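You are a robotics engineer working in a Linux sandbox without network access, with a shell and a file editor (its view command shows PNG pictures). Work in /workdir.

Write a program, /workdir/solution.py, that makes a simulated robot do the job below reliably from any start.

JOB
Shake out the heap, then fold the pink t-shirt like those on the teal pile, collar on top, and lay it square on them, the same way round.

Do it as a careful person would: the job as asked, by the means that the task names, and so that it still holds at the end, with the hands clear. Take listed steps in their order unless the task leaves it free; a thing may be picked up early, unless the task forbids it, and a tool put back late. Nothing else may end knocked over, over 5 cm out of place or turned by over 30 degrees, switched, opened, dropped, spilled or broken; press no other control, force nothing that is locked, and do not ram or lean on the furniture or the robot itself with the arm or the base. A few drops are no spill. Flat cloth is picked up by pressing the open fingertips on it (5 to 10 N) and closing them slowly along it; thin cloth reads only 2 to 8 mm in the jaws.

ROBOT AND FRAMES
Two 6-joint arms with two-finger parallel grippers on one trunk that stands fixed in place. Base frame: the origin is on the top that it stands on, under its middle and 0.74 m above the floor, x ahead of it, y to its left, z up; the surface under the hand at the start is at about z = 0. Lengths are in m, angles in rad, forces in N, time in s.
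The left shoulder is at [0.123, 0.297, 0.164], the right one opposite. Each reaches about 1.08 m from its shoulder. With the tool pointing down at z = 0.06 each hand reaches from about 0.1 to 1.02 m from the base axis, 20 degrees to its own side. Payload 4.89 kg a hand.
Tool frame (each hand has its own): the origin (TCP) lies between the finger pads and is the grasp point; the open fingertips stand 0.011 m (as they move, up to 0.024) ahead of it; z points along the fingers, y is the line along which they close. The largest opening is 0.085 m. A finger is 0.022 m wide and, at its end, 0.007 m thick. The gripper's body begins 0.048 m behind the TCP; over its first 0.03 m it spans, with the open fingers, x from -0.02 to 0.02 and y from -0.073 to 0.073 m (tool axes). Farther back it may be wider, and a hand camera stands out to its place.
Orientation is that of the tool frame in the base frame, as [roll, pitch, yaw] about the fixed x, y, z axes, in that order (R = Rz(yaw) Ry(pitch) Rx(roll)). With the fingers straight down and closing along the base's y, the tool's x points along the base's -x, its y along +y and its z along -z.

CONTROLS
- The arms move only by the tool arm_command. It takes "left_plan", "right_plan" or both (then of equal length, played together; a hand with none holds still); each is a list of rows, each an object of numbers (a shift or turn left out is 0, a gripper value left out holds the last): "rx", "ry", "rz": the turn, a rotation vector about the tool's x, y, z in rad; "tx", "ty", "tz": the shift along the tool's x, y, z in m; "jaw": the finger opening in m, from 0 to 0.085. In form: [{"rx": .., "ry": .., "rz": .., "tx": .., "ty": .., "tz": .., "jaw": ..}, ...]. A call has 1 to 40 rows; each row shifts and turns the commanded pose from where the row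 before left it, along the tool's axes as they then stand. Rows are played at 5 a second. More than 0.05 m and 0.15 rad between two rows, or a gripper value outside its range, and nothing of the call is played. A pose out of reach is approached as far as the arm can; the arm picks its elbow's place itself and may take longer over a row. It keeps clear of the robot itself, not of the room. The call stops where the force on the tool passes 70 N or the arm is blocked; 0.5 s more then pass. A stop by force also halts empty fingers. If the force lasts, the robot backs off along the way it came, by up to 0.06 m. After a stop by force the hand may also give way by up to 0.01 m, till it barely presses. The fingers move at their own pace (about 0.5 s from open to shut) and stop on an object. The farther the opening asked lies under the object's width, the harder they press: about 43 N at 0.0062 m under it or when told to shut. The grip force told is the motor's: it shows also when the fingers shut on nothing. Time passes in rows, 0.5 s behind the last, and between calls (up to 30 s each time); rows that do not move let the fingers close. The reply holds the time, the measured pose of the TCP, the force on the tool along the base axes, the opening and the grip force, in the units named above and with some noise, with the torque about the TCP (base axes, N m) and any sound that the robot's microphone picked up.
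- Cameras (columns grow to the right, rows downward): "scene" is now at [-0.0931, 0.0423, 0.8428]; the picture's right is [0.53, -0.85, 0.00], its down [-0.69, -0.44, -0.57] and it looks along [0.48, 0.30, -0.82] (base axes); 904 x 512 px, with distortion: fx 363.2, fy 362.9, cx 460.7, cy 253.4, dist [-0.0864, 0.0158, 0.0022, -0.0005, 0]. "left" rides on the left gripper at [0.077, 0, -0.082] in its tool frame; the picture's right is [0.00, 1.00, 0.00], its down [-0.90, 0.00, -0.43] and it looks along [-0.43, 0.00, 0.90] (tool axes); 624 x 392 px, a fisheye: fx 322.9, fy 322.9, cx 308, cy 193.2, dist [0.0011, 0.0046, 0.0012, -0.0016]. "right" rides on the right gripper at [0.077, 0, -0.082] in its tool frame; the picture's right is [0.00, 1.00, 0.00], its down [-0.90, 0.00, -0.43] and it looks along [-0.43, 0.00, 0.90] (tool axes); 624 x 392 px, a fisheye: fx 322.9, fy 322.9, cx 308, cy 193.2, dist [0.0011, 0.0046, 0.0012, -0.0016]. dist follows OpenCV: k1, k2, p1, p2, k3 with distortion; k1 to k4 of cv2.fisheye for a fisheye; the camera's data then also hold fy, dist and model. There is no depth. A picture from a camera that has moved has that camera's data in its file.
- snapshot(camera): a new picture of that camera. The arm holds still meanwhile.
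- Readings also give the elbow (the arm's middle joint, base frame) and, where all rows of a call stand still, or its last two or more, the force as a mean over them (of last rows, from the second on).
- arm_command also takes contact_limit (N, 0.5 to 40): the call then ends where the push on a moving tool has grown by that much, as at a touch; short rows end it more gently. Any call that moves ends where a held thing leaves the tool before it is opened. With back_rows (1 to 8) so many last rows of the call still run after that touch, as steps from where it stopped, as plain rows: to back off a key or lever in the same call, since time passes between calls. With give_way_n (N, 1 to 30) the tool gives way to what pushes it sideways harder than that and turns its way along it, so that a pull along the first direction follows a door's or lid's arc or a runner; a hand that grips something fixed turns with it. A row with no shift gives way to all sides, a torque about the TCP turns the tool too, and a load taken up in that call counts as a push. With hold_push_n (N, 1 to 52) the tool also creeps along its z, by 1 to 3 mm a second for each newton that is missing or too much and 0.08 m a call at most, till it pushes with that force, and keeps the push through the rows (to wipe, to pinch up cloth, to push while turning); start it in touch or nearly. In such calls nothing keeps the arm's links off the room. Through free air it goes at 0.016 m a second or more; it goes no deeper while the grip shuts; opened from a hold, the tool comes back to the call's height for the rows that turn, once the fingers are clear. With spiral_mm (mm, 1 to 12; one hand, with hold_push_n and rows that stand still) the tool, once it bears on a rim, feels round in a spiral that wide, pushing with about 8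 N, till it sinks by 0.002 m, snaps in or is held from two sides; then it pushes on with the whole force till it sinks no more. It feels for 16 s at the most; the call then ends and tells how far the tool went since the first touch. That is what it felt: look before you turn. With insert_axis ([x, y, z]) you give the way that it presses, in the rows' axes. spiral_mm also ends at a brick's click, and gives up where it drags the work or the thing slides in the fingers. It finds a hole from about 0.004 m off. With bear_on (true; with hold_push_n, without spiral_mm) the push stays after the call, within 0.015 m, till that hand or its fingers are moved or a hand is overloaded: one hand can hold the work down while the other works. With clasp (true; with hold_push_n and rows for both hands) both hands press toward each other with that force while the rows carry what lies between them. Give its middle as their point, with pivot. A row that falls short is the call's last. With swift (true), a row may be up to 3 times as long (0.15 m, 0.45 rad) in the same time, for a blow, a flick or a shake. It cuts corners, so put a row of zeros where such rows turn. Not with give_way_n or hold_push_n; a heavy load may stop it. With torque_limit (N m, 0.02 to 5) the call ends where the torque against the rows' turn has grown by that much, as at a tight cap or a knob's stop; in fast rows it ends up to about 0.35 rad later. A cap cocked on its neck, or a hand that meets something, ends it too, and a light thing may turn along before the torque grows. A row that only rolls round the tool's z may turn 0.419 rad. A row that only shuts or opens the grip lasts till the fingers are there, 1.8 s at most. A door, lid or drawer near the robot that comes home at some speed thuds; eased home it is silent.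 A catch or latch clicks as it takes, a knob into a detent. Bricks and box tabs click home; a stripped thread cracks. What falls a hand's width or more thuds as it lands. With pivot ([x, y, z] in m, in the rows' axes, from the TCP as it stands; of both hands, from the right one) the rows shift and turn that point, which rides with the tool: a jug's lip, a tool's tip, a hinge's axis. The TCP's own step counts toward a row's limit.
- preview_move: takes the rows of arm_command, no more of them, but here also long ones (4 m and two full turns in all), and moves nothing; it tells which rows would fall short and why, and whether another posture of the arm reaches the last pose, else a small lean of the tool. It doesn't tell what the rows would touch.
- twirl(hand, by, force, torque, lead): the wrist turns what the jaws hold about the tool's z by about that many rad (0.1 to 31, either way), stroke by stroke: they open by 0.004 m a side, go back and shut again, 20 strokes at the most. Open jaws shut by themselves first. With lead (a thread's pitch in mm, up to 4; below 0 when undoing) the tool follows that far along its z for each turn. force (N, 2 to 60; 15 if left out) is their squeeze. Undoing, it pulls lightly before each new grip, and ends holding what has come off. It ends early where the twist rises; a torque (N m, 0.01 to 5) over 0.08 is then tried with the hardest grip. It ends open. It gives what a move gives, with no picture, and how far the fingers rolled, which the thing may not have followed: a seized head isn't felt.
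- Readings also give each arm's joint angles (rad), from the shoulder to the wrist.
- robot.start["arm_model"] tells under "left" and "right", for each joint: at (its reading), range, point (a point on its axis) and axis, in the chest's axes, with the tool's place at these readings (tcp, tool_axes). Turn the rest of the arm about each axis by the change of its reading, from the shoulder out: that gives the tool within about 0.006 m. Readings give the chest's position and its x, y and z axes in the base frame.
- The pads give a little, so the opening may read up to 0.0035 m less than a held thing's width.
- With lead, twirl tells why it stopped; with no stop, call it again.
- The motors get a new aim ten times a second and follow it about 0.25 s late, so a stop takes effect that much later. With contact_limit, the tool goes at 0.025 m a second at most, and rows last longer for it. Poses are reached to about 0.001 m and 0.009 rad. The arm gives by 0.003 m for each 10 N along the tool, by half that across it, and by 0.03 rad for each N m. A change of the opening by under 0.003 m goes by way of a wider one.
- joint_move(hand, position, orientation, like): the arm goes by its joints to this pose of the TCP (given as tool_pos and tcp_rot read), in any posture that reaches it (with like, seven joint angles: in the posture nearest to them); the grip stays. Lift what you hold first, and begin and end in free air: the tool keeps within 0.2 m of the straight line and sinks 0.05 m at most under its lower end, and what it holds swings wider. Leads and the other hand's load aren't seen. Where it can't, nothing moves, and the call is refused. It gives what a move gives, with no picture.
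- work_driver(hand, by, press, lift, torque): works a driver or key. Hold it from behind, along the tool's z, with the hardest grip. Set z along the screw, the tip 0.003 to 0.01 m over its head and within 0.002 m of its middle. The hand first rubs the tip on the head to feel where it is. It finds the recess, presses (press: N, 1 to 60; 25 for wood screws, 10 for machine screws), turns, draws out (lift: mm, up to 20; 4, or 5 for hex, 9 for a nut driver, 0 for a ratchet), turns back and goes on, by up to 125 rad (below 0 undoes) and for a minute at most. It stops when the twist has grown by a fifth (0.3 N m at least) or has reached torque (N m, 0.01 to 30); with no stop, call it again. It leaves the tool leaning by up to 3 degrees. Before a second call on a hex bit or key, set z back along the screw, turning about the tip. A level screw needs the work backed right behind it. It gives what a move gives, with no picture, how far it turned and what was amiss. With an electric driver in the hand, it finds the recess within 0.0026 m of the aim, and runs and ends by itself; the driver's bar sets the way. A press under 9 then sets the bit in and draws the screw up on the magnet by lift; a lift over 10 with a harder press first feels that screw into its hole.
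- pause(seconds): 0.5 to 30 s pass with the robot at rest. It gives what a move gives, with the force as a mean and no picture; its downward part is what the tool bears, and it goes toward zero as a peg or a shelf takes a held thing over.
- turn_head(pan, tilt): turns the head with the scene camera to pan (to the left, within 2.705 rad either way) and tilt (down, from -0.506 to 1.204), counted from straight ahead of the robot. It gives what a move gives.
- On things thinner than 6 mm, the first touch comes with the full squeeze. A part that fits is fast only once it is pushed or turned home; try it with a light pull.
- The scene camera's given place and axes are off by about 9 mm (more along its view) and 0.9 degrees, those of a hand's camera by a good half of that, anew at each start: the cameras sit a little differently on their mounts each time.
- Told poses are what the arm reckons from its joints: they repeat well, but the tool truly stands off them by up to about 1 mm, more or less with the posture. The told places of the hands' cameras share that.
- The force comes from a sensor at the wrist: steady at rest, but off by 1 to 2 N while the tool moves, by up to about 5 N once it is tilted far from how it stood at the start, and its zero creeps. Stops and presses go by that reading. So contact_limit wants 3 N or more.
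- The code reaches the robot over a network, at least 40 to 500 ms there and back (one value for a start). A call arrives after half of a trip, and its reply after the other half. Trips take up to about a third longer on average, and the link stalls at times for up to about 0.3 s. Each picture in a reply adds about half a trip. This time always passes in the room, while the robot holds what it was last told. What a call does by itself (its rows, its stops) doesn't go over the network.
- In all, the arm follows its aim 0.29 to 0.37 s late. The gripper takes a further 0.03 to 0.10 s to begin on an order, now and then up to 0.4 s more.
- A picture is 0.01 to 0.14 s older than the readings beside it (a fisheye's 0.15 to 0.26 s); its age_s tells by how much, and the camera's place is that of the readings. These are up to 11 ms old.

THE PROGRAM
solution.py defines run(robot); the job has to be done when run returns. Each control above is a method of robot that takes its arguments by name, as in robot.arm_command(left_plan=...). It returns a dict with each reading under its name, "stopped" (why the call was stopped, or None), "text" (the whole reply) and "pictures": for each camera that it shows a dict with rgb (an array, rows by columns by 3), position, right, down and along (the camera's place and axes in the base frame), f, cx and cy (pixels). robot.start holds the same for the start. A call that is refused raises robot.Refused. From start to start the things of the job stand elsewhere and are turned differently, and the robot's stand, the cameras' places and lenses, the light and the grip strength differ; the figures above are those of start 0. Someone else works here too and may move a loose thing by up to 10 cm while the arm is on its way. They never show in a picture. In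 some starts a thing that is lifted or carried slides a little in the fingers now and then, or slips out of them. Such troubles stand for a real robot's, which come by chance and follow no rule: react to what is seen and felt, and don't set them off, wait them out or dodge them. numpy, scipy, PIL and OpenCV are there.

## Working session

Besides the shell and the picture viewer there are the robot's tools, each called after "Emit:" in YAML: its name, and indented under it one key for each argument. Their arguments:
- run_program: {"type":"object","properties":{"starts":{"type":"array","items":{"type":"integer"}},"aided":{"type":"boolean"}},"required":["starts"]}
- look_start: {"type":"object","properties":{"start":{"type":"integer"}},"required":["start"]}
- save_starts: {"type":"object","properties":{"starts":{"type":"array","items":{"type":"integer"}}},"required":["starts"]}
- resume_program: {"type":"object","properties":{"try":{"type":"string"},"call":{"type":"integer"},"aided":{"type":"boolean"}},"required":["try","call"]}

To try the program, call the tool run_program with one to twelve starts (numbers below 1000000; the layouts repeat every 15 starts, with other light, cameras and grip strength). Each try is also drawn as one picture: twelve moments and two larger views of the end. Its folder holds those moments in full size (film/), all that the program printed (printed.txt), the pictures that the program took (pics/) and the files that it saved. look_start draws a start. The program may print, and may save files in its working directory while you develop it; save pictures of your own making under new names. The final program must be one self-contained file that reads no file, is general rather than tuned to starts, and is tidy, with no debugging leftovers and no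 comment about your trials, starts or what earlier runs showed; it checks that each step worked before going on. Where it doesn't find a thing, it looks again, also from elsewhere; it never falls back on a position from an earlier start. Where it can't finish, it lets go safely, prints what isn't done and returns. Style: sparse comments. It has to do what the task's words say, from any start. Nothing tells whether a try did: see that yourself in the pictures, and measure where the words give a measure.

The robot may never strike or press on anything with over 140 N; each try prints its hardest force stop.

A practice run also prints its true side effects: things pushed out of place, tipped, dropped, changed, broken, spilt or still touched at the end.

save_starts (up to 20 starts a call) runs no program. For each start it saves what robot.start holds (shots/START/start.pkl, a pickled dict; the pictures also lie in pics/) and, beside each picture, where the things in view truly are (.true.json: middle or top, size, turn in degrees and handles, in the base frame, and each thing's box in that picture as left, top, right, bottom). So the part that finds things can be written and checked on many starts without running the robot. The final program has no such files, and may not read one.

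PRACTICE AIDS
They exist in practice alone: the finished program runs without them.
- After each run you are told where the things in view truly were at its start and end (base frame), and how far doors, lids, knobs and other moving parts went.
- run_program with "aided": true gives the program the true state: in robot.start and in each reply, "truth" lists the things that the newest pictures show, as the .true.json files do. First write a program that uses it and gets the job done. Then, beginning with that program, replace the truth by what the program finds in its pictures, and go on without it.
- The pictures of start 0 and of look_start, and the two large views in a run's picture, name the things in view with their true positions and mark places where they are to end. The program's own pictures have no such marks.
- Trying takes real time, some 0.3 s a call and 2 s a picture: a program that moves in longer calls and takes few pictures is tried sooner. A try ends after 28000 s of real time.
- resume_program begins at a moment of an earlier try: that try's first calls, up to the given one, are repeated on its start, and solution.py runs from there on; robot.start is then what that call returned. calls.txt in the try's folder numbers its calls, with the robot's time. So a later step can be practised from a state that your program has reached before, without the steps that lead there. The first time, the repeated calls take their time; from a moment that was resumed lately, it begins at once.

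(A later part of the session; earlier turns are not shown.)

View /tmp/a.png

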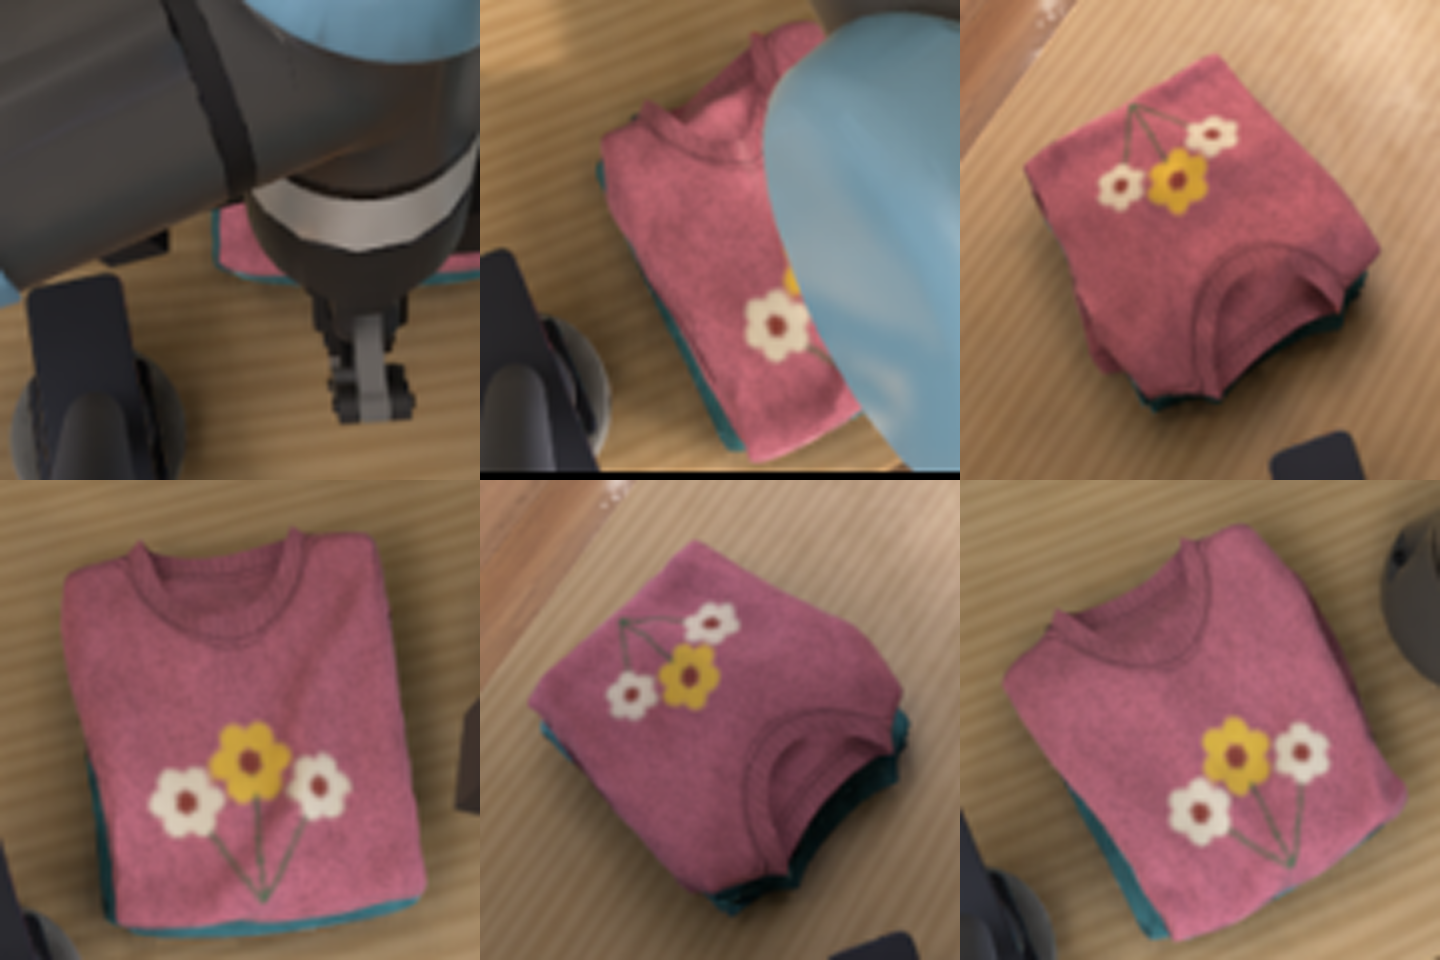

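```bash
cd /workdir/dev; ls; wc -l src/*; cat build.sh; cat ed.py
```

```text
base0.py
build.sh
cal.py
e1.py
e10.py
e11.py
e2.py
e3.py
e4.py
e5.py
e6.py
e7.py
e8.py
e9.py
ed.py
ev.py
flat.py
geo.py
hems.py
kin.py
lays.py
lib.py
mock.py
mocks.sh
sheet.py
show.py
sm.py
src
src_016
src_020
src_023
src_023pre
src_026
src_027
src_028
src_029
strip.py
t.py
t2.py
tables.pkl
tstack.py
us.py
vs.py
why.py
x1.py
zoom.py
   72 src/p0_head.py
   76 src/p1_arm.py
  209 src/p2_plan.py
  107 src/p3_vision.py
  188 src/p4_cloth.py
  110 src/p5_hands.py
  727 src/p6_job.py
  260 src/z_dev.py
 1749 total
cd /workdir/dev; cat src/p[0-9]*.py > ../solution.py
if [ "$1" != final ]; then cat src/z_dev.py >> ../solution.py; [ -n "$1" ] && echo "$1" >> ../solution.py; fi
python -m py_compile ../solution.py; rm -rf ../__pycache__
def sub(f,a,b):
    f='/workdir/dev/src/'+f
    s=open(f).read(); assert s.count(a)==1,(f,a,s.count(a)); open(f,'w').write(s.replace(a,b))
def between(f,a,b,new):
    f='/workdir/dev/src/'+f
    s=open(f).read(); assert s.count(a)==1,(f,a,s.count(a)); i=s.index(a); j=s.index(b,i) if b else len(s); open(f,'w').write(s[:i]+new+s[j:])
A,P,V,C,H,J,Z='p1_arm.py','p2_plan.py','p3_vision.py','p4_cloth.py','p5_hands.py','p6_job.py','z_dev.py'
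```

```bash
cd /workdir/dev/src; cat p0_head* p1_arm* p2_plan*
```

```text
"""Shakes out a pink t-shirt, folds it and lays it on the teal pile.

A hand's state is (x, y, z, yaw, tilt, roll): the point between its fingertips, the heading that its
camera looks toward, a lean about the closing line and a lean across it. Index 0 is left, 1 is right.
"""
import contextlib
import itertools
from collections import namedtuple

import cv2
import numpy as np
from scipy import linalg, ndimage, optimize
from scipy.spatial.transform import Rotation

SIDES = ("left", "right")
UP = np.array([0.0, 0.0, 1.0])
TIP = 0.02
STEPS = 60
TIDINESS = (0.75, 0.8, 0.9, 1.0, 1.0)  # what each stacking in turn has to meet


class Trouble(Exception):
    """A step didn't work."""


class Unfinished(Exception):
    """Trying on is of no use."""


class NoWay(Trouble):
    """No route was found; nothing has moved."""


def unit(v):
    return v / (np.linalg.norm(v, axis=-1, keepdims=True) + 1e-12)


def dot(a, b):
    return np.sum(a * b, axis=-1)


def wrap(angle):
    return (angle + np.pi) % (2 * np.pi) - np.pi


def heading(v):
    return np.arctan2(v[..., 1], v[..., 0])


def toward(angle):
    return np.stack([np.cos(angle), np.sin(angle)], -1)


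def by_cost(options):
    return sorted(options, key=lambda option: option[0])


def place(pose, points):
    """Points given as (along, to the left) of a pose (x, y, heading), in the base frame."""
    points = np.asarray(points, float)
    return pose[:2] + points[..., :1] * toward(pose[2]) + points[..., 1:] * toward(pose[2] + np.pi / 2)


def local(pose, points):
    d = np.asarray(points, float) - pose[:2]
    return np.stack([d @ toward(pose[2]), d @ toward(pose[2] + np.pi / 2)], -1)


def box(along, across, n=5):
    return np.stack(np.meshgrid(np.linspace(*along, n), np.linspace(*across, n)), -1).reshape(-1, 2)


# ---------------------------------------------------------------- arms

def tool_pose(state):
    angles = state[..., 3:].reshape(-1, 3) * [1, -1, 1]
    axes = Rotation.from_euler("ZYX", angles).as_matrix().reshape(state.shape[:-1] + (3, 3)) * [-1, 1, -1]
    return state[..., :3] - TIP * axes[..., 2], axes


def gaps(a, ra, b, rb):
    squares = dot(a, a)[..., None] + dot(b, b)[..., None, :] - 2 * a @ np.swapaxes(b, -1, -2)
    return np.sqrt(np.maximum(squares, 1e-9)) - ra[..., None] - rb[..., None, :]


class Arm:
    """Inverse kinematics of one arm, and its shape as a chain of balls."""
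    RADII = np.repeat([0.065, 0.068, 0.052, 0.066, 0.056, 0.045, 0.046, 0.03, 0.02, 0.024],
                      [3, 2, 4, 2, 1, 5, 9, 2, 2, 1])
    ROOT, ELBOW, WRIST, KNUCKLE, HAND, FINGERS = 5, 12, 17, 19, 24, slice(28, 30)

    def __init__(self, model, chest):
        points, tcp = np.array(model["point"]) + chest, np.array(model["tcp"]) + chest
        across, wrist = np.array(model["axis"][1]), np.array(model["axis"][5])
        self.base = points[0]
        self.side = np.sign(self.base[1])
        self.shoulder = abs((points[1] - points[0]) @ across)
        self.offset = abs((points[5] - points[0]) @ across)
        self.upper = np.linalg.norm(np.cross(points[3] - points[1], across))
        self.fore = np.linalg.norm(np.cross(points[4] - points[3], across))
        self.link = abs((points[6] - points[5]) @ wrist)
        self.hand = np.linalg.norm(np.cross(tcp - points[5], wrist))
        self.limits = np.array(model["range"])[[0, 1, 3, 4, 5, 6]] + [0.1, -0.1]
        self.limits[4] = 0.4, np.pi - 0.4

    def solve(self, state):
        """Joint angles, how far the wrist lies outside its reach (two ways), and the balls' centres."""
        tcp, axes = tool_pose(state)
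        x, y, z = axes[..., 0], axes[..., 1], axes[..., 2]
        wrist = tcp - self.hand * z
        d = wrist - self.base
        radius = np.hypot(d[..., 0], d[..., 1])
        swing = heading(d) + self.side * np.arcsin(np.minimum(self.offset / radius, 1))
        ahead = np.stack([np.cos(swing), np.sin(swing), 0 * swing], -1)
        inward = -self.side * np.cross(UP, ahead)
        link = unit(np.cross(z, np.cross(UP, ahead)))
        knuckle = wrist - self.link * link
        out, up = dot(knuckle - self.base, ahead), knuckle[..., 2] - self.base[2]
        reach = np.hypot(out, up)
        bend = np.arccos(np.clip((reach ** 2 - self.upper ** 2 - self.fore ** 2) / (2 * self.upper * self.fore), -1, 1))
        lift = np.arctan2(out, up) - np.arctan2(self.fore * np.sin(bend), self.upper + self.fore * np.cos(bend))
        twist = state[..., 3] - swing
        twist += wrap(np.arctan2(dot(np.cross(link, x), z), -dot(link, x)) - twist)
        joints = np.stack([-self.side * swing, lift, bend, lift + bend + np.arctan2(link[..., 2], dot(link, ahead)),
                           np.arccos(np.clip(dot(z, inward), -1, 1)), self.side * twist], -1)
        base = self.base + 0 * ahead
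        elbow = base + self.upper * (ahead * np.sin(lift)[..., None] + UP * np.cos(lift)[..., None])
        fore_end = knuckle - self.offset * inward

        def chain(a, b, n):
            return [a + (b - a) * t for t in np.linspace(0, 1, n)]

        balls = (chain(base - 0.12 * UP, base + 0.02 * UP, 3) + [base + 0.07 * inward, base + 0.155 * inward]
                 + chain(base + self.shoulder * inward, elbow + self.shoulder * inward, 6)[1:-1]
                 + [elbow + k * inward for k in (0.155, 0.08, 0.015)] + chain(elbow, fore_end, 7)[1:-1]
                 + chain(fore_end - 0.02 * inward, knuckle, 3) + [knuckle - 0.03 * link, wrist]
                 + chain(wrist - 0.02 * z, tcp - 0.15 * z, 3) + [tcp - 0.017 * x - 0.099 * z]
                 + [tcp - 0.055 * z + k * y for k in (0.042, -0.042)] + [tcp + k * y for k in (0.018, -0.018)]
                 + [tcp + 0.078 * x - 0.096 * z])
        beyond = np.stack([reach - (self.upper + self.fore - 0.025), self.offset + 0.07 - radius], -1)
        return joints, beyond, np.stack(balls, -2)

    def winding(self, states):
        """The whole turns of yaw that are to be taken off these states to keep the last joint in its range."""
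        twist = self.side * self.solve(states)[0][..., 5]
        return 2 * np.pi * np.round((twist.max() + twist.min()) / (4 * np.pi))


# ---------------------------------------------------------------- planning

# The camera post as balls (x, y, z, radius).
POST = np.array([[0, 0, 0.04, 0.055], [0.02, 0, 0.1, 0.035], [-0.07, 0, 0.1, 0.04], [-0.16, 0, 0.84, 0.11]]
                + [[-0.16 * t, 0, 0.1 + 0.7 * t, 0.028] for t in np.linspace(0, 1, 12)])

# How firmly each number of a hand's state is held to its aim.
FREE = np.array([0.3, 0.3, 0.5, 0.02, 0.05, 0.05])
LOOSE = np.array([2, 2, 2, 0.1, 0.1, 0.1])
CARRY = np.array([1, 1, 10, 0.1, 0.1, 0.1])
TRACK = np.array([100, 100, 100, 0.2, 0.15, 0.15])
NEAR = np.array([100, 100, 100, 0.5, 0.2, 0.3])
LAND = np.array([30, 30, 100, 0.6, 0.4, 0.4])
CORNER = np.array([100, 100, 100, 0.3, 0.3, 30])
CREASE = np.array([100, 100, 100, 1.5, 0.3, 30])
FIXED = np.full(6, 100.0)

Knot = namedtuple("Knot", "aim firm span floor hang sight")


def knot(aim, firm, span=0.0, floor=-1.0, hang=0.0, sight=(0, 0, 0, 0)):
    """An aim for both hands. They stay span apart, empty ones stay above floor, cloth of length hang dangles from them,
    and sight is (x, y, radius, hand): the circle that the arms are to leave in view of that hand's camera."""
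    return Knot(np.array(aim, float), firm + np.zeros((2, 6)), span, floor + np.zeros(2), hang + np.zeros(2),
                np.array(sight, float))


def stacked(knots):
    return Knot(*map(np.array, zip(*knots)))


class Route:
    """A chain of knots. After planning, states holds what the hands are to do at each of them.
    Without a firmness, the first knot is where the hands are now."""

    def __init__(self, start, firm=None, **limits):
        self.given = firm is None
        self.knots = [knot(start, FIXED if self.given else firm, **limits)]
        self.states, self.cost, self.strain, self.caution = None, np.inf, np.inf, 1.0
        self.marks = {"start": 0}

    def to(self, aim, firm, way=None, mark=None, **limits):
        last, aim = self.knots[-1].aim, np.array(aim, float)
        change = aim - last
        count = int(max(np.linalg.norm(change[:, :3], axis=1).max() / 0.085, abs(change[:, 3:]).max() / 0.4)) + 1
        self.knots += [knot(last + change * k / count, firm if way is None else way, **limits) for k in range(1, count)]
        self.knots.append(knot(aim, firm, **limits))
        self.marks[mark] = len(self.knots) - 1
        return self

    def split(self, k):
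        """Adds a knot halfway between knot k and the next."""
        a, b = self.knots[k:k + 2]
        self.knots.insert(k + 1, Knot((a.aim + b.aim) / 2, *map(np.minimum, a[1:], b[1:])))
        self.states = np.insert(self.states, k + 1, self.states[k:k + 2].mean(0), 0)
        self.marks = {mark: n + int(n > k) for mark, n in self.marks.items()}

    def after(self, lead):
        """Puts a planned route that ends where this one starts in front of it."""
        steps = len(lead.states) - 1
        self.marks = {mark: k + steps for mark, k in self.marks.items()} | {"start": 0, "hover": steps}
        self.states, self.cost = np.concatenate([lead.states[:-1], self.states]), self.cost + lead.cost

    @property
    def end(self):
        return self.knots[-1].aim.copy()


class Planner:
    """Bends routes, as far as their firmness allows, till the arms clear each other and the room."""
    SMOOTH = np.array([1, 1, 1, 0.15, 0.3, 0.3])
    WEIGHT, ALLOWED, COMFORT = 30, 0.008, 0.04

    def __init__(self, arms, table):
        self.arms, self.table = arms, table
        self.random = np.random.default_rng(0)

    def rules(self, states, knots):
        """By how many metres each rule is broken: first those where room to spare is welcome, then the others.
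        States are (..., knot, hand, 6)."""
        r, limb, wide, exact, bodies = Arm.RADII, np.arange(len(Arm.RADII)) < Arm.WRIST, [], [], []
        for i, arm in enumerate(self.arms):
            joints, beyond, balls = arm.solve(states[..., i, :])
            bodies.append(balls)
            height, tip = balls[..., 2], states[..., i, :3]
            overhang = 0.04 + 0.3 * np.maximum(height - r - 0.2, 0) + 3 * np.maximum(height - r - 0.5, 0)
            overhang[..., :Arm.ELBOW] = 1
            room = np.where(self.table.walls, -0.03 - 0.025 * limb[:, None], overhang[..., None])
            cloth = tip[..., None, :] - UP * (knots.hang[:, i, None] * np.linspace(0.1, 1, 5))[..., None]
            cloth_room = np.where(knots.hang[:, i, None] > 0, 0.02, -1) + np.zeros(5)
            sight = knots.sight[:, 2:3] * ((knots.sight[:, 3:] != i) | (np.arange(len(r)) < Arm.ELBOW))
            aside = np.linalg.norm(balls[..., :2] - knots.sight[:, None, :2], axis=-1) - r
            wide += [0.2 * np.maximum(joints - arm.limits[:, 1], arm.limits[:, 0] - joints), beyond,
                     0.03 - gaps(balls[..., Arm.KNUCKLE:, :], r[Arm.KNUCKLE:], balls[..., :9, :], r[:9]).min(-1),
                     0.015 - gaps(balls, r, POST[:, :3], POST[:, 3]).min(-1)[..., Arm.ROOT:],
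                     (self.table.past(balls) + r[:, None] - room).max(-1)[..., Arm.ROOT:]]
            exact += [0.01 - gaps(balls[..., Arm.HAND:, :], r[Arm.HAND:], balls[..., 12:18, :], r[12:18]).min(-1),
                      np.delete(r + 0.025 - height, Arm.FINGERS, -1)[..., Arm.ROOT:],
                      (knots.floor[:, i] - tip[..., 2])[..., None],
                      -gaps(cloth, cloth_room, balls[..., :9, :], r[:9]).min(-1),
                      (0.1 * (sight > 0) * (sight * (1.1 - height / 0.7) - aside))[..., 3:]]
        between = gaps(bodies[0], r, bodies[1], r)
        margin, empty = 0.023 + 0.012 * (np.arange(Arm.HAND) < Arm.ELBOW), knots.floor.max(-1, keepdims=True) > 0.1
        wide += [margin - between[..., :Arm.HAND, :].min(-1), margin - between[..., :Arm.HAND].min(-2)]
        exact += [0.012 - between[..., Arm.HAND:, Arm.HAND:].min(-1),
                  0.12 * empty * (0.06 - between[..., Arm.ELBOW:, :].min(-1))]
        apart = states[..., 0, :3] - states[..., 1, :3]
        off_span = np.stack([np.linalg.norm(apart, axis=-1) - knots.span, apart[..., 2]], -1)
        exact = [np.maximum(np.concatenate(exact, -1), 0), (knots.span > 0)[:, None] * off_span]
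        return np.concatenate(wide, -1), np.concatenate(exact, -1)

    def strain(self, states, knots=None):
        """The worst broken rule at each state."""
        wide, exact = self.rules(states, knots or stacked([knot(state, FIXED) for state in states]))
        return np.maximum(wide.max(-1), abs(exact).max(-1))

    def relax(self, knots, chained, rounds, start=None, caution=1.0):
        """Damped Gauss-Newton on all knots; unless chained, each is solved by itself."""
        knots = stacked(knots)
        count, aim, firm = len(knots.aim), knots.aim.reshape(-1, 12), knots.firm.reshape(-1, 12) ** 2
        smooth = np.tile(self.SMOOTH, 2) ** 2 * chained
        links = np.diff(np.eye(count if chained else 1), axis=0)
        links = links.T @ links
        probes = np.vstack([np.zeros(12), 1e-4 * np.eye(12)])[:, None]

        def residuals(x):
            wide, exact = self.rules(x.reshape(x.shape[:-1] + (2, 6)), knots)
            wide = self.WEIGHT * np.maximum(wide, 0) + caution * np.maximum(wide + self.COMFORT, 0)
            return np.concatenate([wide, self.WEIGHT * exact], -1)

        def costs(x):
            each = (residuals(x) ** 2).sum(-1) + (firm * (x - aim) ** 2).sum(-1)
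            each[..., 1:] += (smooth * np.diff(x, axis=-2) ** 2).sum(-1)
            return each

        x = aim.copy() if start is None else start.reshape(-1, 12)
        shares = np.array([1, 0.5, 0.2, 0.06, 0])[:, None, None]
        for _ in range(rounds):
            values = residuals(x + probes)
            slopes = np.moveaxis((values[1:] - values[0]) / 1e-4, 0, 1)
            blocks = slopes @ slopes.transpose(0, 2, 1) + (firm + 0.01)[:, None] * np.eye(12)
            pull = (slopes @ values[0][..., None])[..., 0] + firm * (x - aim)
            if chained:
                matrix = linalg.block_diag(*blocks) + np.kron(links, np.diag(smooth))
                step = np.linalg.solve(matrix, (pull + links @ x * smooth).ravel()).reshape(-1, 12)
            else:
                step = np.linalg.solve(blocks, pull[..., None])[..., 0]
            size = abs(step * np.tile([3, 3, 3, 1, 1, 1], 2)).max(None if chained else 1, keepdims=True)
            tries = x - shares * step / np.maximum(size / 0.5, 1)
            each = costs(tries)
            best = np.full(count, each.sum(1).argmin()) if chained else each.argmin(0)
            x, cost = tries[best, np.arange(count)], each[best, np.arange(count)]
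            if each[-1].sum() - cost.sum() < 1e-3 * cost.sum():
                break
        return x.reshape(-1, 2, 6), cost

    def judge(self, groups):
        """A quick cost for each group of separate knots."""
        knots = [k for group in groups for k in group]
        cost = np.concatenate([self.relax(knots[k:k + 200], False, 10)[1] for k in range(0, len(knots), 200)])
        return np.add.reduceat(cost, np.cumsum([0] + [len(group) for group in groups[:-1]]))

    def settle(self, route):
        """Relaxes a route, with more knots where the way between two breaks a rule. Returns each knot's strain."""
        for last in (False, False, False, True):
            states, cost = self.relax(route.knots, True, 40, route.states, route.caution)
            route.states, route.cost = states, cost[int(route.given):].sum()
            strain = self.strain(states, stacked(route.knots))
            between = self.strain((states + np.concatenate([states[:1], states[:-1]])) / 2) - 0.004
            for values in (strain, between):
                values[:2] -= max(values[0], 0) * route.given
            if last or strain.max() > self.ALLOWED or between.max() < self.ALLOWED:
                return np.maximum(strain, between)
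            for k in np.flatnonzero(between[1:] > self.ALLOWED / 2)[::-1]:
                route.split(k)

    def march(self, route):
        """States found knot by knot, each from the one before, so that no arm jumps through an obstacle."""
        states = [route.states[0]]
        for last, this in zip(route.knots, route.knots[1:]):
            guess = states[-1] + (this.aim - last.aim) / 2
            for aim in ((last.aim + this.aim) / 2, this.aim):
                state = self.relax([this._replace(aim=aim)], False, 4, guess)[0][0]
                guess = state + (this.aim - last.aim) / 2
            states.append(state)
        return np.array(states)

    def plan(self, route, retries=0):
        """Whether the route can be gone. Each retry begins from the best of many postures at the most strained knot."""
        if not route.given:
            aims = stacked(route.knots).aim
            winding = [arm.winding(aims[:, i]) for i, arm in enumerate(self.arms)]
            for k in route.knots:
                k.aim[:, 3] -= winding
        if route.states is None:
            route.states = stacked(route.knots).aim
            if self.settle(route).max() > self.ALLOWED and route.cost < 20:
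                route.states = self.march(route)
        for left in range(retries, -1, -1):
            strain = self.settle(route)
            route.strain, worst, index = strain.max(), strain.argmax(), np.arange(len(strain))
            if route.strain < self.ALLOWED or not left:
                return route.strain < self.ALLOWED
            scatter = self.random.normal(0, [0, 0, 0, 0.35, 0.35, 0.35], (40, 2, 6))
            tries, costs = self.relax([route.knots[worst]] * 40, False, 15, route.knots[worst].aim + scatter)
            window = np.exp(-((index - worst) / 5) ** 2) * (index >= route.given)
            route.states = route.states + window[:, None, None] * (tries[costs.argmin()] - route.states[worst])
```

```bash
cd /workdir/dev/src; cat p3_vision* p4_cloth* p5_hands*
```

```text
# ---------------------------------------------------------------- pictures

def project(camera, points):
    d = np.asarray(points, float) - camera["position"]
    x, y, z = (d @ np.asarray(camera[axis]) for axis in ("right", "down", "along"))
    k = camera["dist"]
    if camera["model"] == "fisheye":
        r = np.hypot(x, y) + 1e-12
        t = np.arctan2(r, z)
        scale = t * np.polyval([k[3], k[2], k[1], k[0], 1], t * t) / r
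        u, v, valid = x * scale, y * scale, t < 1.1
    else:
        a, b = x / np.maximum(z, 1e-3), y / np.maximum(z, 1e-3)
        r2 = a * a + b * b
        scale = np.polyval([k[4], k[1], k[0], 1], r2)
        u = a * scale + 2 * k[2] * a * b + k[3] * (r2 + 2 * a * a)
        v = b * scale + 2 * k[3] * a * b + k[2] * (r2 + 2 * b * b)
        valid = (z > 0.02) & (r2 < 2.6)
    pixels = np.stack([camera["f"] * u + camera["cx"], camera["fy"] * v + camera["cy"]], -1)
    return np.where(valid[..., None], pixels, -1e4)


class View:
    """A picture redrawn from above on the plane at height z. Rows run along x and columns along y."""

    def __init__(self, camera, balls, centre, half, step=0.0015, z=0.005):
        self.step, self.origin = step, np.asarray(centre, float)[:2] - half
        cells = np.arange(int(2 * half / step))
        self.xy = self.origin + step * np.stack(np.meshgrid(cells, cells, indexing="ij"), -1)
        pixels = project(camera, np.dstack([self.xy, np.full(self.xy.shape[:2], z)])).astype(np.float32)
        clear = np.full(camera["rgb"].shape[:2], 255, np.uint8)
        ring = toward(np.linspace(0, 2 * np.pi, 16))
        for *ball, radius in balls:
            ray = np.array(ball) - camera["position"]
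            if np.linalg.norm(ray) > 1.5 * radius:
                a = unit(np.cross(ray, camera["right"]))
                rim = project(camera, ball + 1.1 * radius * ring @ [a, unit(np.cross(ray, a))])
                if (rim[:, 0] > -1e4).sum() > 2:
                    cv2.fillConvexPoly(clear, cv2.convexHull(rim[rim[:, 0] > -1e4].astype(np.int32)), 0)
        self.rgb = cv2.remap(np.ascontiguousarray(camera["rgb"]), pixels, None, cv2.INTER_CUBIC).astype(np.float32)
        self.seen = cv2.remap(clear, pixels, None, cv2.INTER_LINEAR) == 255
        smooth = cv2.GaussianBlur(self.rgb, (0, 0), 0.8)
        self.hue, self.saturation, self.value = np.moveaxis(cv2.cvtColor(smooth / 255, cv2.COLOR_RGB2HSV), -1, 0)

    def at(self, image, points):
        cells = np.moveaxis((np.asarray(points) - self.origin) / self.step, -1, 0)
        return ndimage.map_coordinates(image.astype(np.float32), cells, order=1, mode="nearest")

    def pink(self):
        return (((self.hue > 300) | (self.hue < 8)) & (self.saturation > 0.2) & (self.value > 0.1)) & self.seen

    def teal(self):
        return (abs(self.hue - 178) < 38) & (self.saturation > 0.15) & self.seen


class Table:
    """The table top as a rectangle, and which of its edges stand against a wall."""

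    def __init__(self, views):
        view = views[0]
        seen = np.sum([v.seen for v in views], 0)

        def mean(images):
            return np.sum([image * v.seen for image, v in zip(images, views)], 0) / np.maximum(seen, 1)

        teal = mean([v.teal() for v in views])
        hue, saturation = mean([v.hue for v in views]), mean([v.saturation for v in views])
        near = (seen > 0) & (np.linalg.norm(view.xy - [0.15, 0], axis=-1) < 0.25) & (abs(hue - 35) < 20)
        if near.sum() < 50:
            raise Trouble("the table isn't in view")
        redder, paler = np.median(hue[near]) - hue, np.median(saturation[near]) - saturation
        unlike = np.hypot(np.maximum(redder / 3.6, -redder / 40), np.maximum(paler / 0.15, -paler / 0.35))
        likeness = np.clip(2.4 - 2.4 * unlike, -2, 1) * (seen > 0)
        likeness[mean([v.pink() for v in views]) + teal > 0.2] = 0
        labels = ndimage.label(teal > 0.6)[0]
        panel = (teal > 0.6) & (np.bincount(labels.ravel())[labels] * view.step ** 2 > 0.08)
        radius, bearing = np.linalg.norm(view.xy, axis=-1), np.degrees(heading(view.xy)).astype(int) % 360
        nearest = np.full(360, np.inf)
        np.minimum.at(nearest, bearing[panel], radius[panel])
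        likeness[radius >= nearest[bearing]] = -2
        line = np.arange(-1.2, 1.2, 0.01)
        grid = np.stack(np.meshgrid(line, line, indexing="ij"), -1)
        zero, best = len(line) // 2, -np.inf
        for turn in np.radians(np.arange(-45, 45, 1.0)):
            turned = view.at(likeness, place(np.array([0, 0, turn]), grid))
            spans = [slice(zero - 5, zero + 30), slice(zero - 30, zero + 30)]
            for axis in (0, 1, 0, 1, 0, 1):
                sums = np.cumsum(turned[:, spans[1]].sum(1) if axis == 0 else turned[spans[0]].sum(0))
                spans[axis] = slice(np.argmin(sums[:zero]) + 1, zero + np.argmax(sums[zero:]) + 1)
            if turned[tuple(spans)].sum() > best:
                best, self.pose = turned[tuple(spans)].sum(), np.array([0, 0, turn])
                self.extent = np.array([[line[s.start] - 0.005, line[s.stop - 1] + 0.005] for s in spans])
        self.normals = toward(self.pose[2] + np.pi * np.array([1, 0, 1.5, 0.5]))
        self.offsets = self.extent.ravel() * [-1, 1, -1, 1]
        past = self.past(view.xy)
        strips = [(past[..., k] > 0.02) & (past[..., k] < 0.09) & (np.delete(past, k, -1).max(-1) < 0) & (seen > 0)
                  for k in range(4)]
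        self.walls = np.array([strip.sum() < 20 or teal[strip].mean() > 0.4 for strip in strips])

    def past(self, points):
        """How far points lie beyond each edge."""
        return points[..., :2] @ self.normals.T - self.offsets

    def within(self, points, margin=0.02):
        return points - np.maximum(self.past(points) + margin, 0) @ self.normals


# ---------------------------------------------------------------- shapes

def mirrored(half):
    half = np.array(half, float)
    return np.vstack([half, half[::-1] * [1, -1]])


def along_line(corners, step=0.012):
    return np.vstack([np.linspace(a, b, int(np.linalg.norm(b - a) / step) + 1, endpoint=False)
                      for a, b in zip(corners[:-1], corners[1:])] + [corners[-1:]])


# A shirt's pose lies midway between the collar's two peaks and heads out of the collar.
LENGTH, HALF_WIDTH = 0.435, 0.154
HALF_LINE = 0.22
SHIRT = mirrored([(-0.017, 0.02), (0, 0.054), (-0.034, 0.111), (-0.075, 0.222), (-0.168, 0.196),
                  (-0.172, HALF_WIDTH), (-LENGTH, HALF_WIDTH)])
NECKLINE = along_line(mirrored([(-0.017, 0.02), (0, 0.054), (-0.016, 0.08)])[[2, 1, 0, 5, 4, 3]], 0.006)
SHOULDERS = mirrored(along_line(np.array([(-0.02, 0.087), (-0.034, 0.111), (-0.042, 0.135)])))
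FLANKS = mirrored(along_line(np.array([(-0.21, HALF_WIDTH), (0.04 - LENGTH, HALF_WIDTH)])))
HEM = along_line(np.array([(-LENGTH, 0.13), (-LENGTH, -0.13)]))
SLEEVES = mirrored([(-0.07, 0.24)])
FOLDED = mirrored([(-0.012, 0.02), (0, 0.05), (-0.024, 0.088), (-0.208, 0.087), (-0.217, 0.075)])
PILE_BOUNDS = np.array([(-0.221, -0.095), (0.004, 0.095)])
PILE_TOP = 0.04


class Patch:
    """One connected area in a view."""

    def __init__(self, view, mask):
        self.view, self.plain = view, mask
        self.mask = ndimage.binary_fill_holes(ndimage.binary_closing(mask, iterations=2) | mask)
        self.area = self.mask.sum() * view.step ** 2
        self.centre = view.xy[self.mask].mean(0)
        contours = cv2.findContours(self.mask.astype(np.uint8), cv2.RETR_EXTERNAL, cv2.CHAIN_APPROX_NONE)[0]
        outline = max(contours, key=len)
        self.outline = view.xy[outline[:, 0, 1], outline[:, 0, 0]]
        inner, outer = ndimage.distance_transform_edt(self.mask), ndimage.distance_transform_edt(~self.mask)
        self.distance = (np.where(self.mask, 0.5 - inner, outer - 0.5) * view.step).astype(np.float32)
        hidden = ~ndimage.binary_erosion(view.seen, iterations=2)
        self.cut = hidden[outline[:, 0, 1], outline[:, 0, 0]].mean()

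    @classmethod
    def find(cls, view, mask, least=0.004, most=0.3):
        labels = ndimage.label(ndimage.binary_opening(mask, iterations=1))[0]
        areas = np.bincount(labels.ravel())[1:] * view.step ** 2
        areas[areas > most] = 0
        return cls(view, labels == areas.argmax() + 1) if len(areas) and areas.max() > least else None

    def outside(self, points):
        return self.view.at(self.distance, points)

    def fit(self, points, pose, weights=1.0):
        """The pose near the given one that brings these points onto the outline."""
        return optimize.least_squares(lambda p: weights * self.outside(place(p, points)), pose, loss="soft_l1",
                                      f_scale=0.004, x_scale=[1, 1, 5], max_nfev=40).x

    def misfit(self, points, pose):
        return np.sqrt(np.mean(self.outside(place(pose, points)) ** 2))

    def shift_from(self, other):
        """How far it seems to have moved since another view."""
        both = ndimage.binary_erosion(self.view.seen & other.view.seen, iterations=12)
        points = other.outline[self.view.at(both, other.outline) > 0.5][::4]
        return self.fit(points - other.centre, np.r_[other.centre, 0])[:2] - other.centre

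    def nearest(self, points):
        return self.outline[np.linalg.norm(self.outline - points[:, None], axis=-1).argmin(1)]

    def inset(self, point, depth):
        """From a corner, a little way into the cloth."""
        near = self.mask & (np.linalg.norm(self.view.xy - point, axis=-1) < 0.045)
        return point + depth * unit((self.view.xy[near].mean(0) if near.any() else self.centre) - point)

    def corners(self):
        """The outline's jutting points and how much of a small disc round each is cloth."""
        size = int(0.03 / self.view.step)
        disc = cv2.getStructuringElement(cv2.MORPH_ELLIPSE, (2 * size + 1,) * 2).astype(np.float32)
        share = self.view.at(cv2.filter2D(self.mask.astype(np.float32), -1, disc / disc.sum()), self.outline)
        picked = []
        for k in np.argsort(share):
            if share[k] < 0.43 or len(picked) < 3:
                if all(np.linalg.norm(self.outline[k] - self.outline[j]) > 0.045 for j in picked):
                    picked.append(k)
        return self.outline[picked], share[picked]

    def bounds(self, pose):
        points = local(pose, self.outline)
        return np.array([points.min(0), points.max(0)])

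    def edges(self, pose, along, width=0.012):
        """The left and right edge at these distances along a pose."""
        points = local(pose, self.outline)
        bands = [points[abs(points[:, 0] - a) < width, 1] for a in np.atleast_1d(along)]
        return np.array([(band.max(), band.min()) if len(band) else (0, 0) for band in bands]).T


def fold_line(along):
    """How far from the middle a side is folded. The lines close in toward the hem, which widens as it hangs."""
    return 0.0858 + 0.015 * along


def with_folds(points, folded):
    points = points.copy()
    for side in folded:
        points[:, 1] = side * np.minimum(side * points[:, 1], fold_line(points[:, 0]) + 0.003)
    return points


def shirt_pose(cloth, folded=(), turns=np.arange(12) * np.pi / 6):
    """The best pose of a spread shirt with these sides (1 left, -1 right) folded under, and by how much its
    worst part misses, in units of what is allowed."""
    shape, shoulders, flanks, hem = (with_folds(part, folded) for part in (SHIRT, SHOULDERS, FLANKS, HEM))
    points = np.vstack([NECKLINE, shoulders, flanks, hem])
    weights = np.repeat([1.5, 1, 1, 0.4], [len(NECKLINE), len(shoulders), len(flanks), len(hem)])
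    weights[points[:, 1] != np.vstack([NECKLINE, SHOULDERS, FLANKS, HEM])[:, 1]] = 0.3
    found = []
    for turn in turns:
        pose = np.r_[cloth.centre + 0.21 * toward(turn), turn]
        pose = cloth.fit(points, np.r_[place(pose, [0, -flanks[:, 1].mean()]), turn], weights)
        stray = max(-cv2.pointPolygonTest(shape.astype(np.float32), p, True) for p in local(pose, cloth.outline[::4]))
        found.append((max(cloth.misfit(NECKLINE, pose) / 0.007, cloth.misfit(shoulders, pose) / 0.014,
                          cloth.misfit(flanks, pose) / (0.018 if folded else 0.011), cloth.misfit(hem, pose) / 0.03,
                          stray / 0.035), pose))
    return min(found, key=lambda f: f[0] - 0.5 * shows_print(cloth, f[1]))[::-1]


def hem_shortfall(cloth, pose):
    return cloth.outside(place(pose, HEM)).mean()


def folded_straight(cloth, pose, folded):
    """Whether the edges on these sides run along their fold lines."""
    along = np.linspace(-0.06, 0.06 - LENGTH, 7)
    edges = cloth.edges(pose, along)
    return all(abs(side * edges[int(side < 0)] - fold_line(along)).max() < 0.02 for side in folded)


def hem_poses(cloth):
    """Shirt poses whose hem and lower flanks follow the outline, each with its misfit and its two corners."""
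    points = np.vstack([HEM, FLANKS[FLANKS[:, 0] < -0.28]])
    corners, found = cloth.corners()[0], []
    for a, b in itertools.permutations(corners, 2):
        turn = heading(a - b) - np.pi / 2
        if 0.23 < np.linalg.norm(a - b) < 0.35 and (cloth.centre - a) @ toward(turn) > 0.06:
            pose = cloth.fit(points, np.r_[(a + b) / 2 + LENGTH * toward(turn), turn])
            ends = place(pose, [(-LENGTH, HALF_WIDTH), (-LENGTH, -HALF_WIDTH)])
            off = np.linalg.norm(ends - [a, b], axis=1).mean()
            found.append((cloth.misfit(points, pose) + 0.2 * off, pose, np.array([a, b])))
    return by_cost(found)


def shows_print(cloth, pose=None):
    """Whether the flowers of the shirt's front show: on its chest or, with no pose given, anywhere."""
    holes = cloth.view.xy[cloth.mask & ~cloth.plain & cloth.view.seen & (cloth.view.value > 0.25)]
    if pose is not None:
        holes = holes[abs(local(pose, holes) + [0.14, 0]).max(1) < 0.09]
    return len(holes) * cloth.view.step ** 2 > 8e-4


def untidiness(cloth, pile, teal):
    """By how much the worst measure of the shirt on the pile misses, in units of what is allowed."""
    bounds = cloth.bounds(pile)
    sides = np.abs(cloth.edges(pile, np.linspace(bounds[0, 0] + 0.02, bounds[1, 0] - 0.04, 12), 0.008))
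    corners = [(along, across) for along in (bounds[0, 0], bounds[1, 0] - 0.02) for across in bounds[:, 1]]
    edge_error, size_error = abs(bounds - PILE_BOUNDS).max(), abs(np.diff(bounds - PILE_BOUNDS, axis=0)).max()
    jutting = (sides.max(1) - np.median(sides, 1)).max()
    rounding, uncovered = cloth.outside(place(pile, corners)).max(), cloth.outside(teal).max(initial=0)
    return max(edge_error / 0.022, size_error / 0.02, jutting / 0.015, rounding / 0.035, uncovered / 0.035,
               2.0 * (not shows_print(cloth, pile)))


def pile_pose(pile):
    """The pose of the top shirt of the pile, and its misfit."""
    points = along_line(np.vstack([FOLDED, FOLDED[:1]]), 0.006)
    grey = np.log(pile.view.rgb.sum(-1) + 1)
    lines = np.abs(ndimage.gaussian_laplace(grey, 0.003 / pile.view.step))
    arc = toward(np.linspace(0.65, 1.35, 15) * np.pi)
    neck = np.vstack([arc * [r, 0.05] for r in np.linspace(0.03, 0.075, 8)])
    found = []
    for turn in np.arange(0, 2 * np.pi, np.pi / 4):
        pose = pile.fit(points, np.r_[pile.centre + 0.112 * toward(turn), turn])
        here, opposite = (pile.view.at(lines, place(pose, p)).mean() for p in (neck, -neck - [0.217, 0]))
        found.append((pile.misfit(points, pose) - 0.001 * np.clip(np.log(here / opposite), -1, 1), pose))
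    return by_cost(found)[0][::-1]


# ---------------------------------------------------------------- moving

class Hands:
    """The robot with its latest readings."""

    def __init__(self, robot):
        self.robot, self.reading = robot, dict(robot.start)
        self.arms = [Arm(robot.start["arm_model"][side], np.array(robot.start["chest position"])) for side in SIDES]
        self.bases = np.array([arm.base[:2] for arm in self.arms])
        self.camera_errors = np.zeros((2, 2))

    def call(self, control, **arguments):
        try:
            reply = getattr(self.robot, control)(**arguments)
        except self.robot.Refused as refusal:
            raise Trouble(f"{control} was refused: {refusal}")
        self.reading.update(reply)
        return reply

    def unwound(self, states):
        states = np.array(states, float)
        states[:, 3] -= [arm.winding(state) for arm, state in zip(self.arms, states)]
        return states

    @property
    def state(self):
        states = []
        for side in SIDES:
            axes = Rotation.from_euler("xyz", self.reading[side + "_tcp_rot"]).as_matrix()
            angles = Rotation.from_matrix(axes * [-1, 1, -1]).as_euler("ZYX") * [1, -1, 1]
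            states.append(np.r_[self.reading[side + "_tool_pos"] + TIP * axes[:, 2], angles])
        return self.unwound(states)

    @property
    def openings(self):
        return np.array([self.reading[side + "_finger_gap"] for side in SIDES])

    @property
    def holding(self):
        return (self.openings > 0.0005) & (self.openings < 0.016)

    def balls(self):
        found = [POST]
        for arm, state, opening in zip(self.arms, self.state, self.openings):
            tcp, axes = tool_pose(state)
            found.append(np.delete(np.c_[arm.solve(state)[2], Arm.RADII], Arm.FINGERS, 0))
            found += [np.r_[tcp + axes @ [0, y * (opening / 2 + 0.005), z], 0.013]
                      for y in (-1, 1) for z in (0.006, -0.004, -0.014, -0.026)]
        return np.vstack(found)

    def picture(self, camera):
        picture = dict(self.call("snapshot", camera=camera)["pictures"][camera])
        if camera in SIDES:
            i = SIDES.index(camera)
            picture["position"] = picture["position"] - np.r_[self.level_axes(i) @ self.camera_errors[i], 0]
        return picture

    def level_axes(self, i):
        return tool_pose(self.state[i])[1][:2, :2]

    def rows(self, states):
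        tcp, axes = tool_pose(np.array([self.state, *states]))
        back = np.swapaxes(axes[:-1], -1, -2)
        shifts = (back @ np.diff(tcp, axis=0)[..., None])[..., 0]
        turns = Rotation.from_matrix((back @ axes[1:]).reshape(-1, 3, 3)).as_rotvec().reshape(-1, 2, 3)
        return [[dict(zip(("tx", "ty", "tz", "rx", "ry", "rz"), map(float, row))) for row in rows]
                for rows in np.swapaxes(np.dstack([shifts, turns]), 0, 1)]

    def within_reach(self, states):
        left, right = self.rows(states[np.unique(np.linspace(1, len(states) - 1, 40).round().astype(int))])
        left[0]["jaw"] = right[0]["jaw"] = 0.03
        try:
            return "short" not in self.robot.preview_move(left_plan=left, right_plan=right)["text"]
        except self.robot.Refused:
            return True

    def move(self, states, jaws=(None, None), step=0.04, **options):
        """Goes through these states; returns True if it ended early at a touch that was asked for."""
        last, fine = self.state, []
        for state in states:
            turn = abs(state - last)[:, 3:].sum(1).max()
            count = int(max((np.linalg.norm((state - last)[:, :3], axis=1).max() + TIP * turn) / step, turn / 0.14)) + 1
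            fine += [last + (state - last) * (k + 1) / count for k in range(count)]
            last = state
        for k in range(0, len(fine), 40):
            plans = self.rows(fine[k:k + 40])
            for plan, jaw in zip(plans, jaws):
                if jaw is not None:
                    plan[0]["jaw"] = jaw
            reply = self.call("arm_command", left_plan=plans[0], right_plan=plans[1], **options)
            if reply["stopped"] and "contact_limit" in options:
                return True
            if reply["stopped"] or np.linalg.norm((self.state - fine[k:k + 40][-1])[:, :3], axis=1).max() > 0.02:
                raise Trouble(f"a move ended early: {reply['stopped'] or 'out of reach'}")
        return False

    def command(self, used, rows, **options):
        return self.call("arm_command", **{side + "_plan": rows for side, u in zip(SIDES, used) if u}, **options)

    def open(self, used, opening):
        if used.any():
            self.command(used, [{"jaw": opening}])

    def pinch(self, used, opening, deep):
        """Presses the open fingertips on the cloth and closes them along it; a deep pinch gathers every layer."""
        jaws = np.r_[np.linspace(opening, 0, 9 if deep else 5)[1:], 0, 0]
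        closing = [{"jaw": float(jaw), "rz": 0.012 * (-1) ** k} for k, jaw in enumerate(jaws)]
        self.command(used, [{"jaw": opening}] * (2 + deep) + closing, hold_push_n=10 if deep else 7)
```

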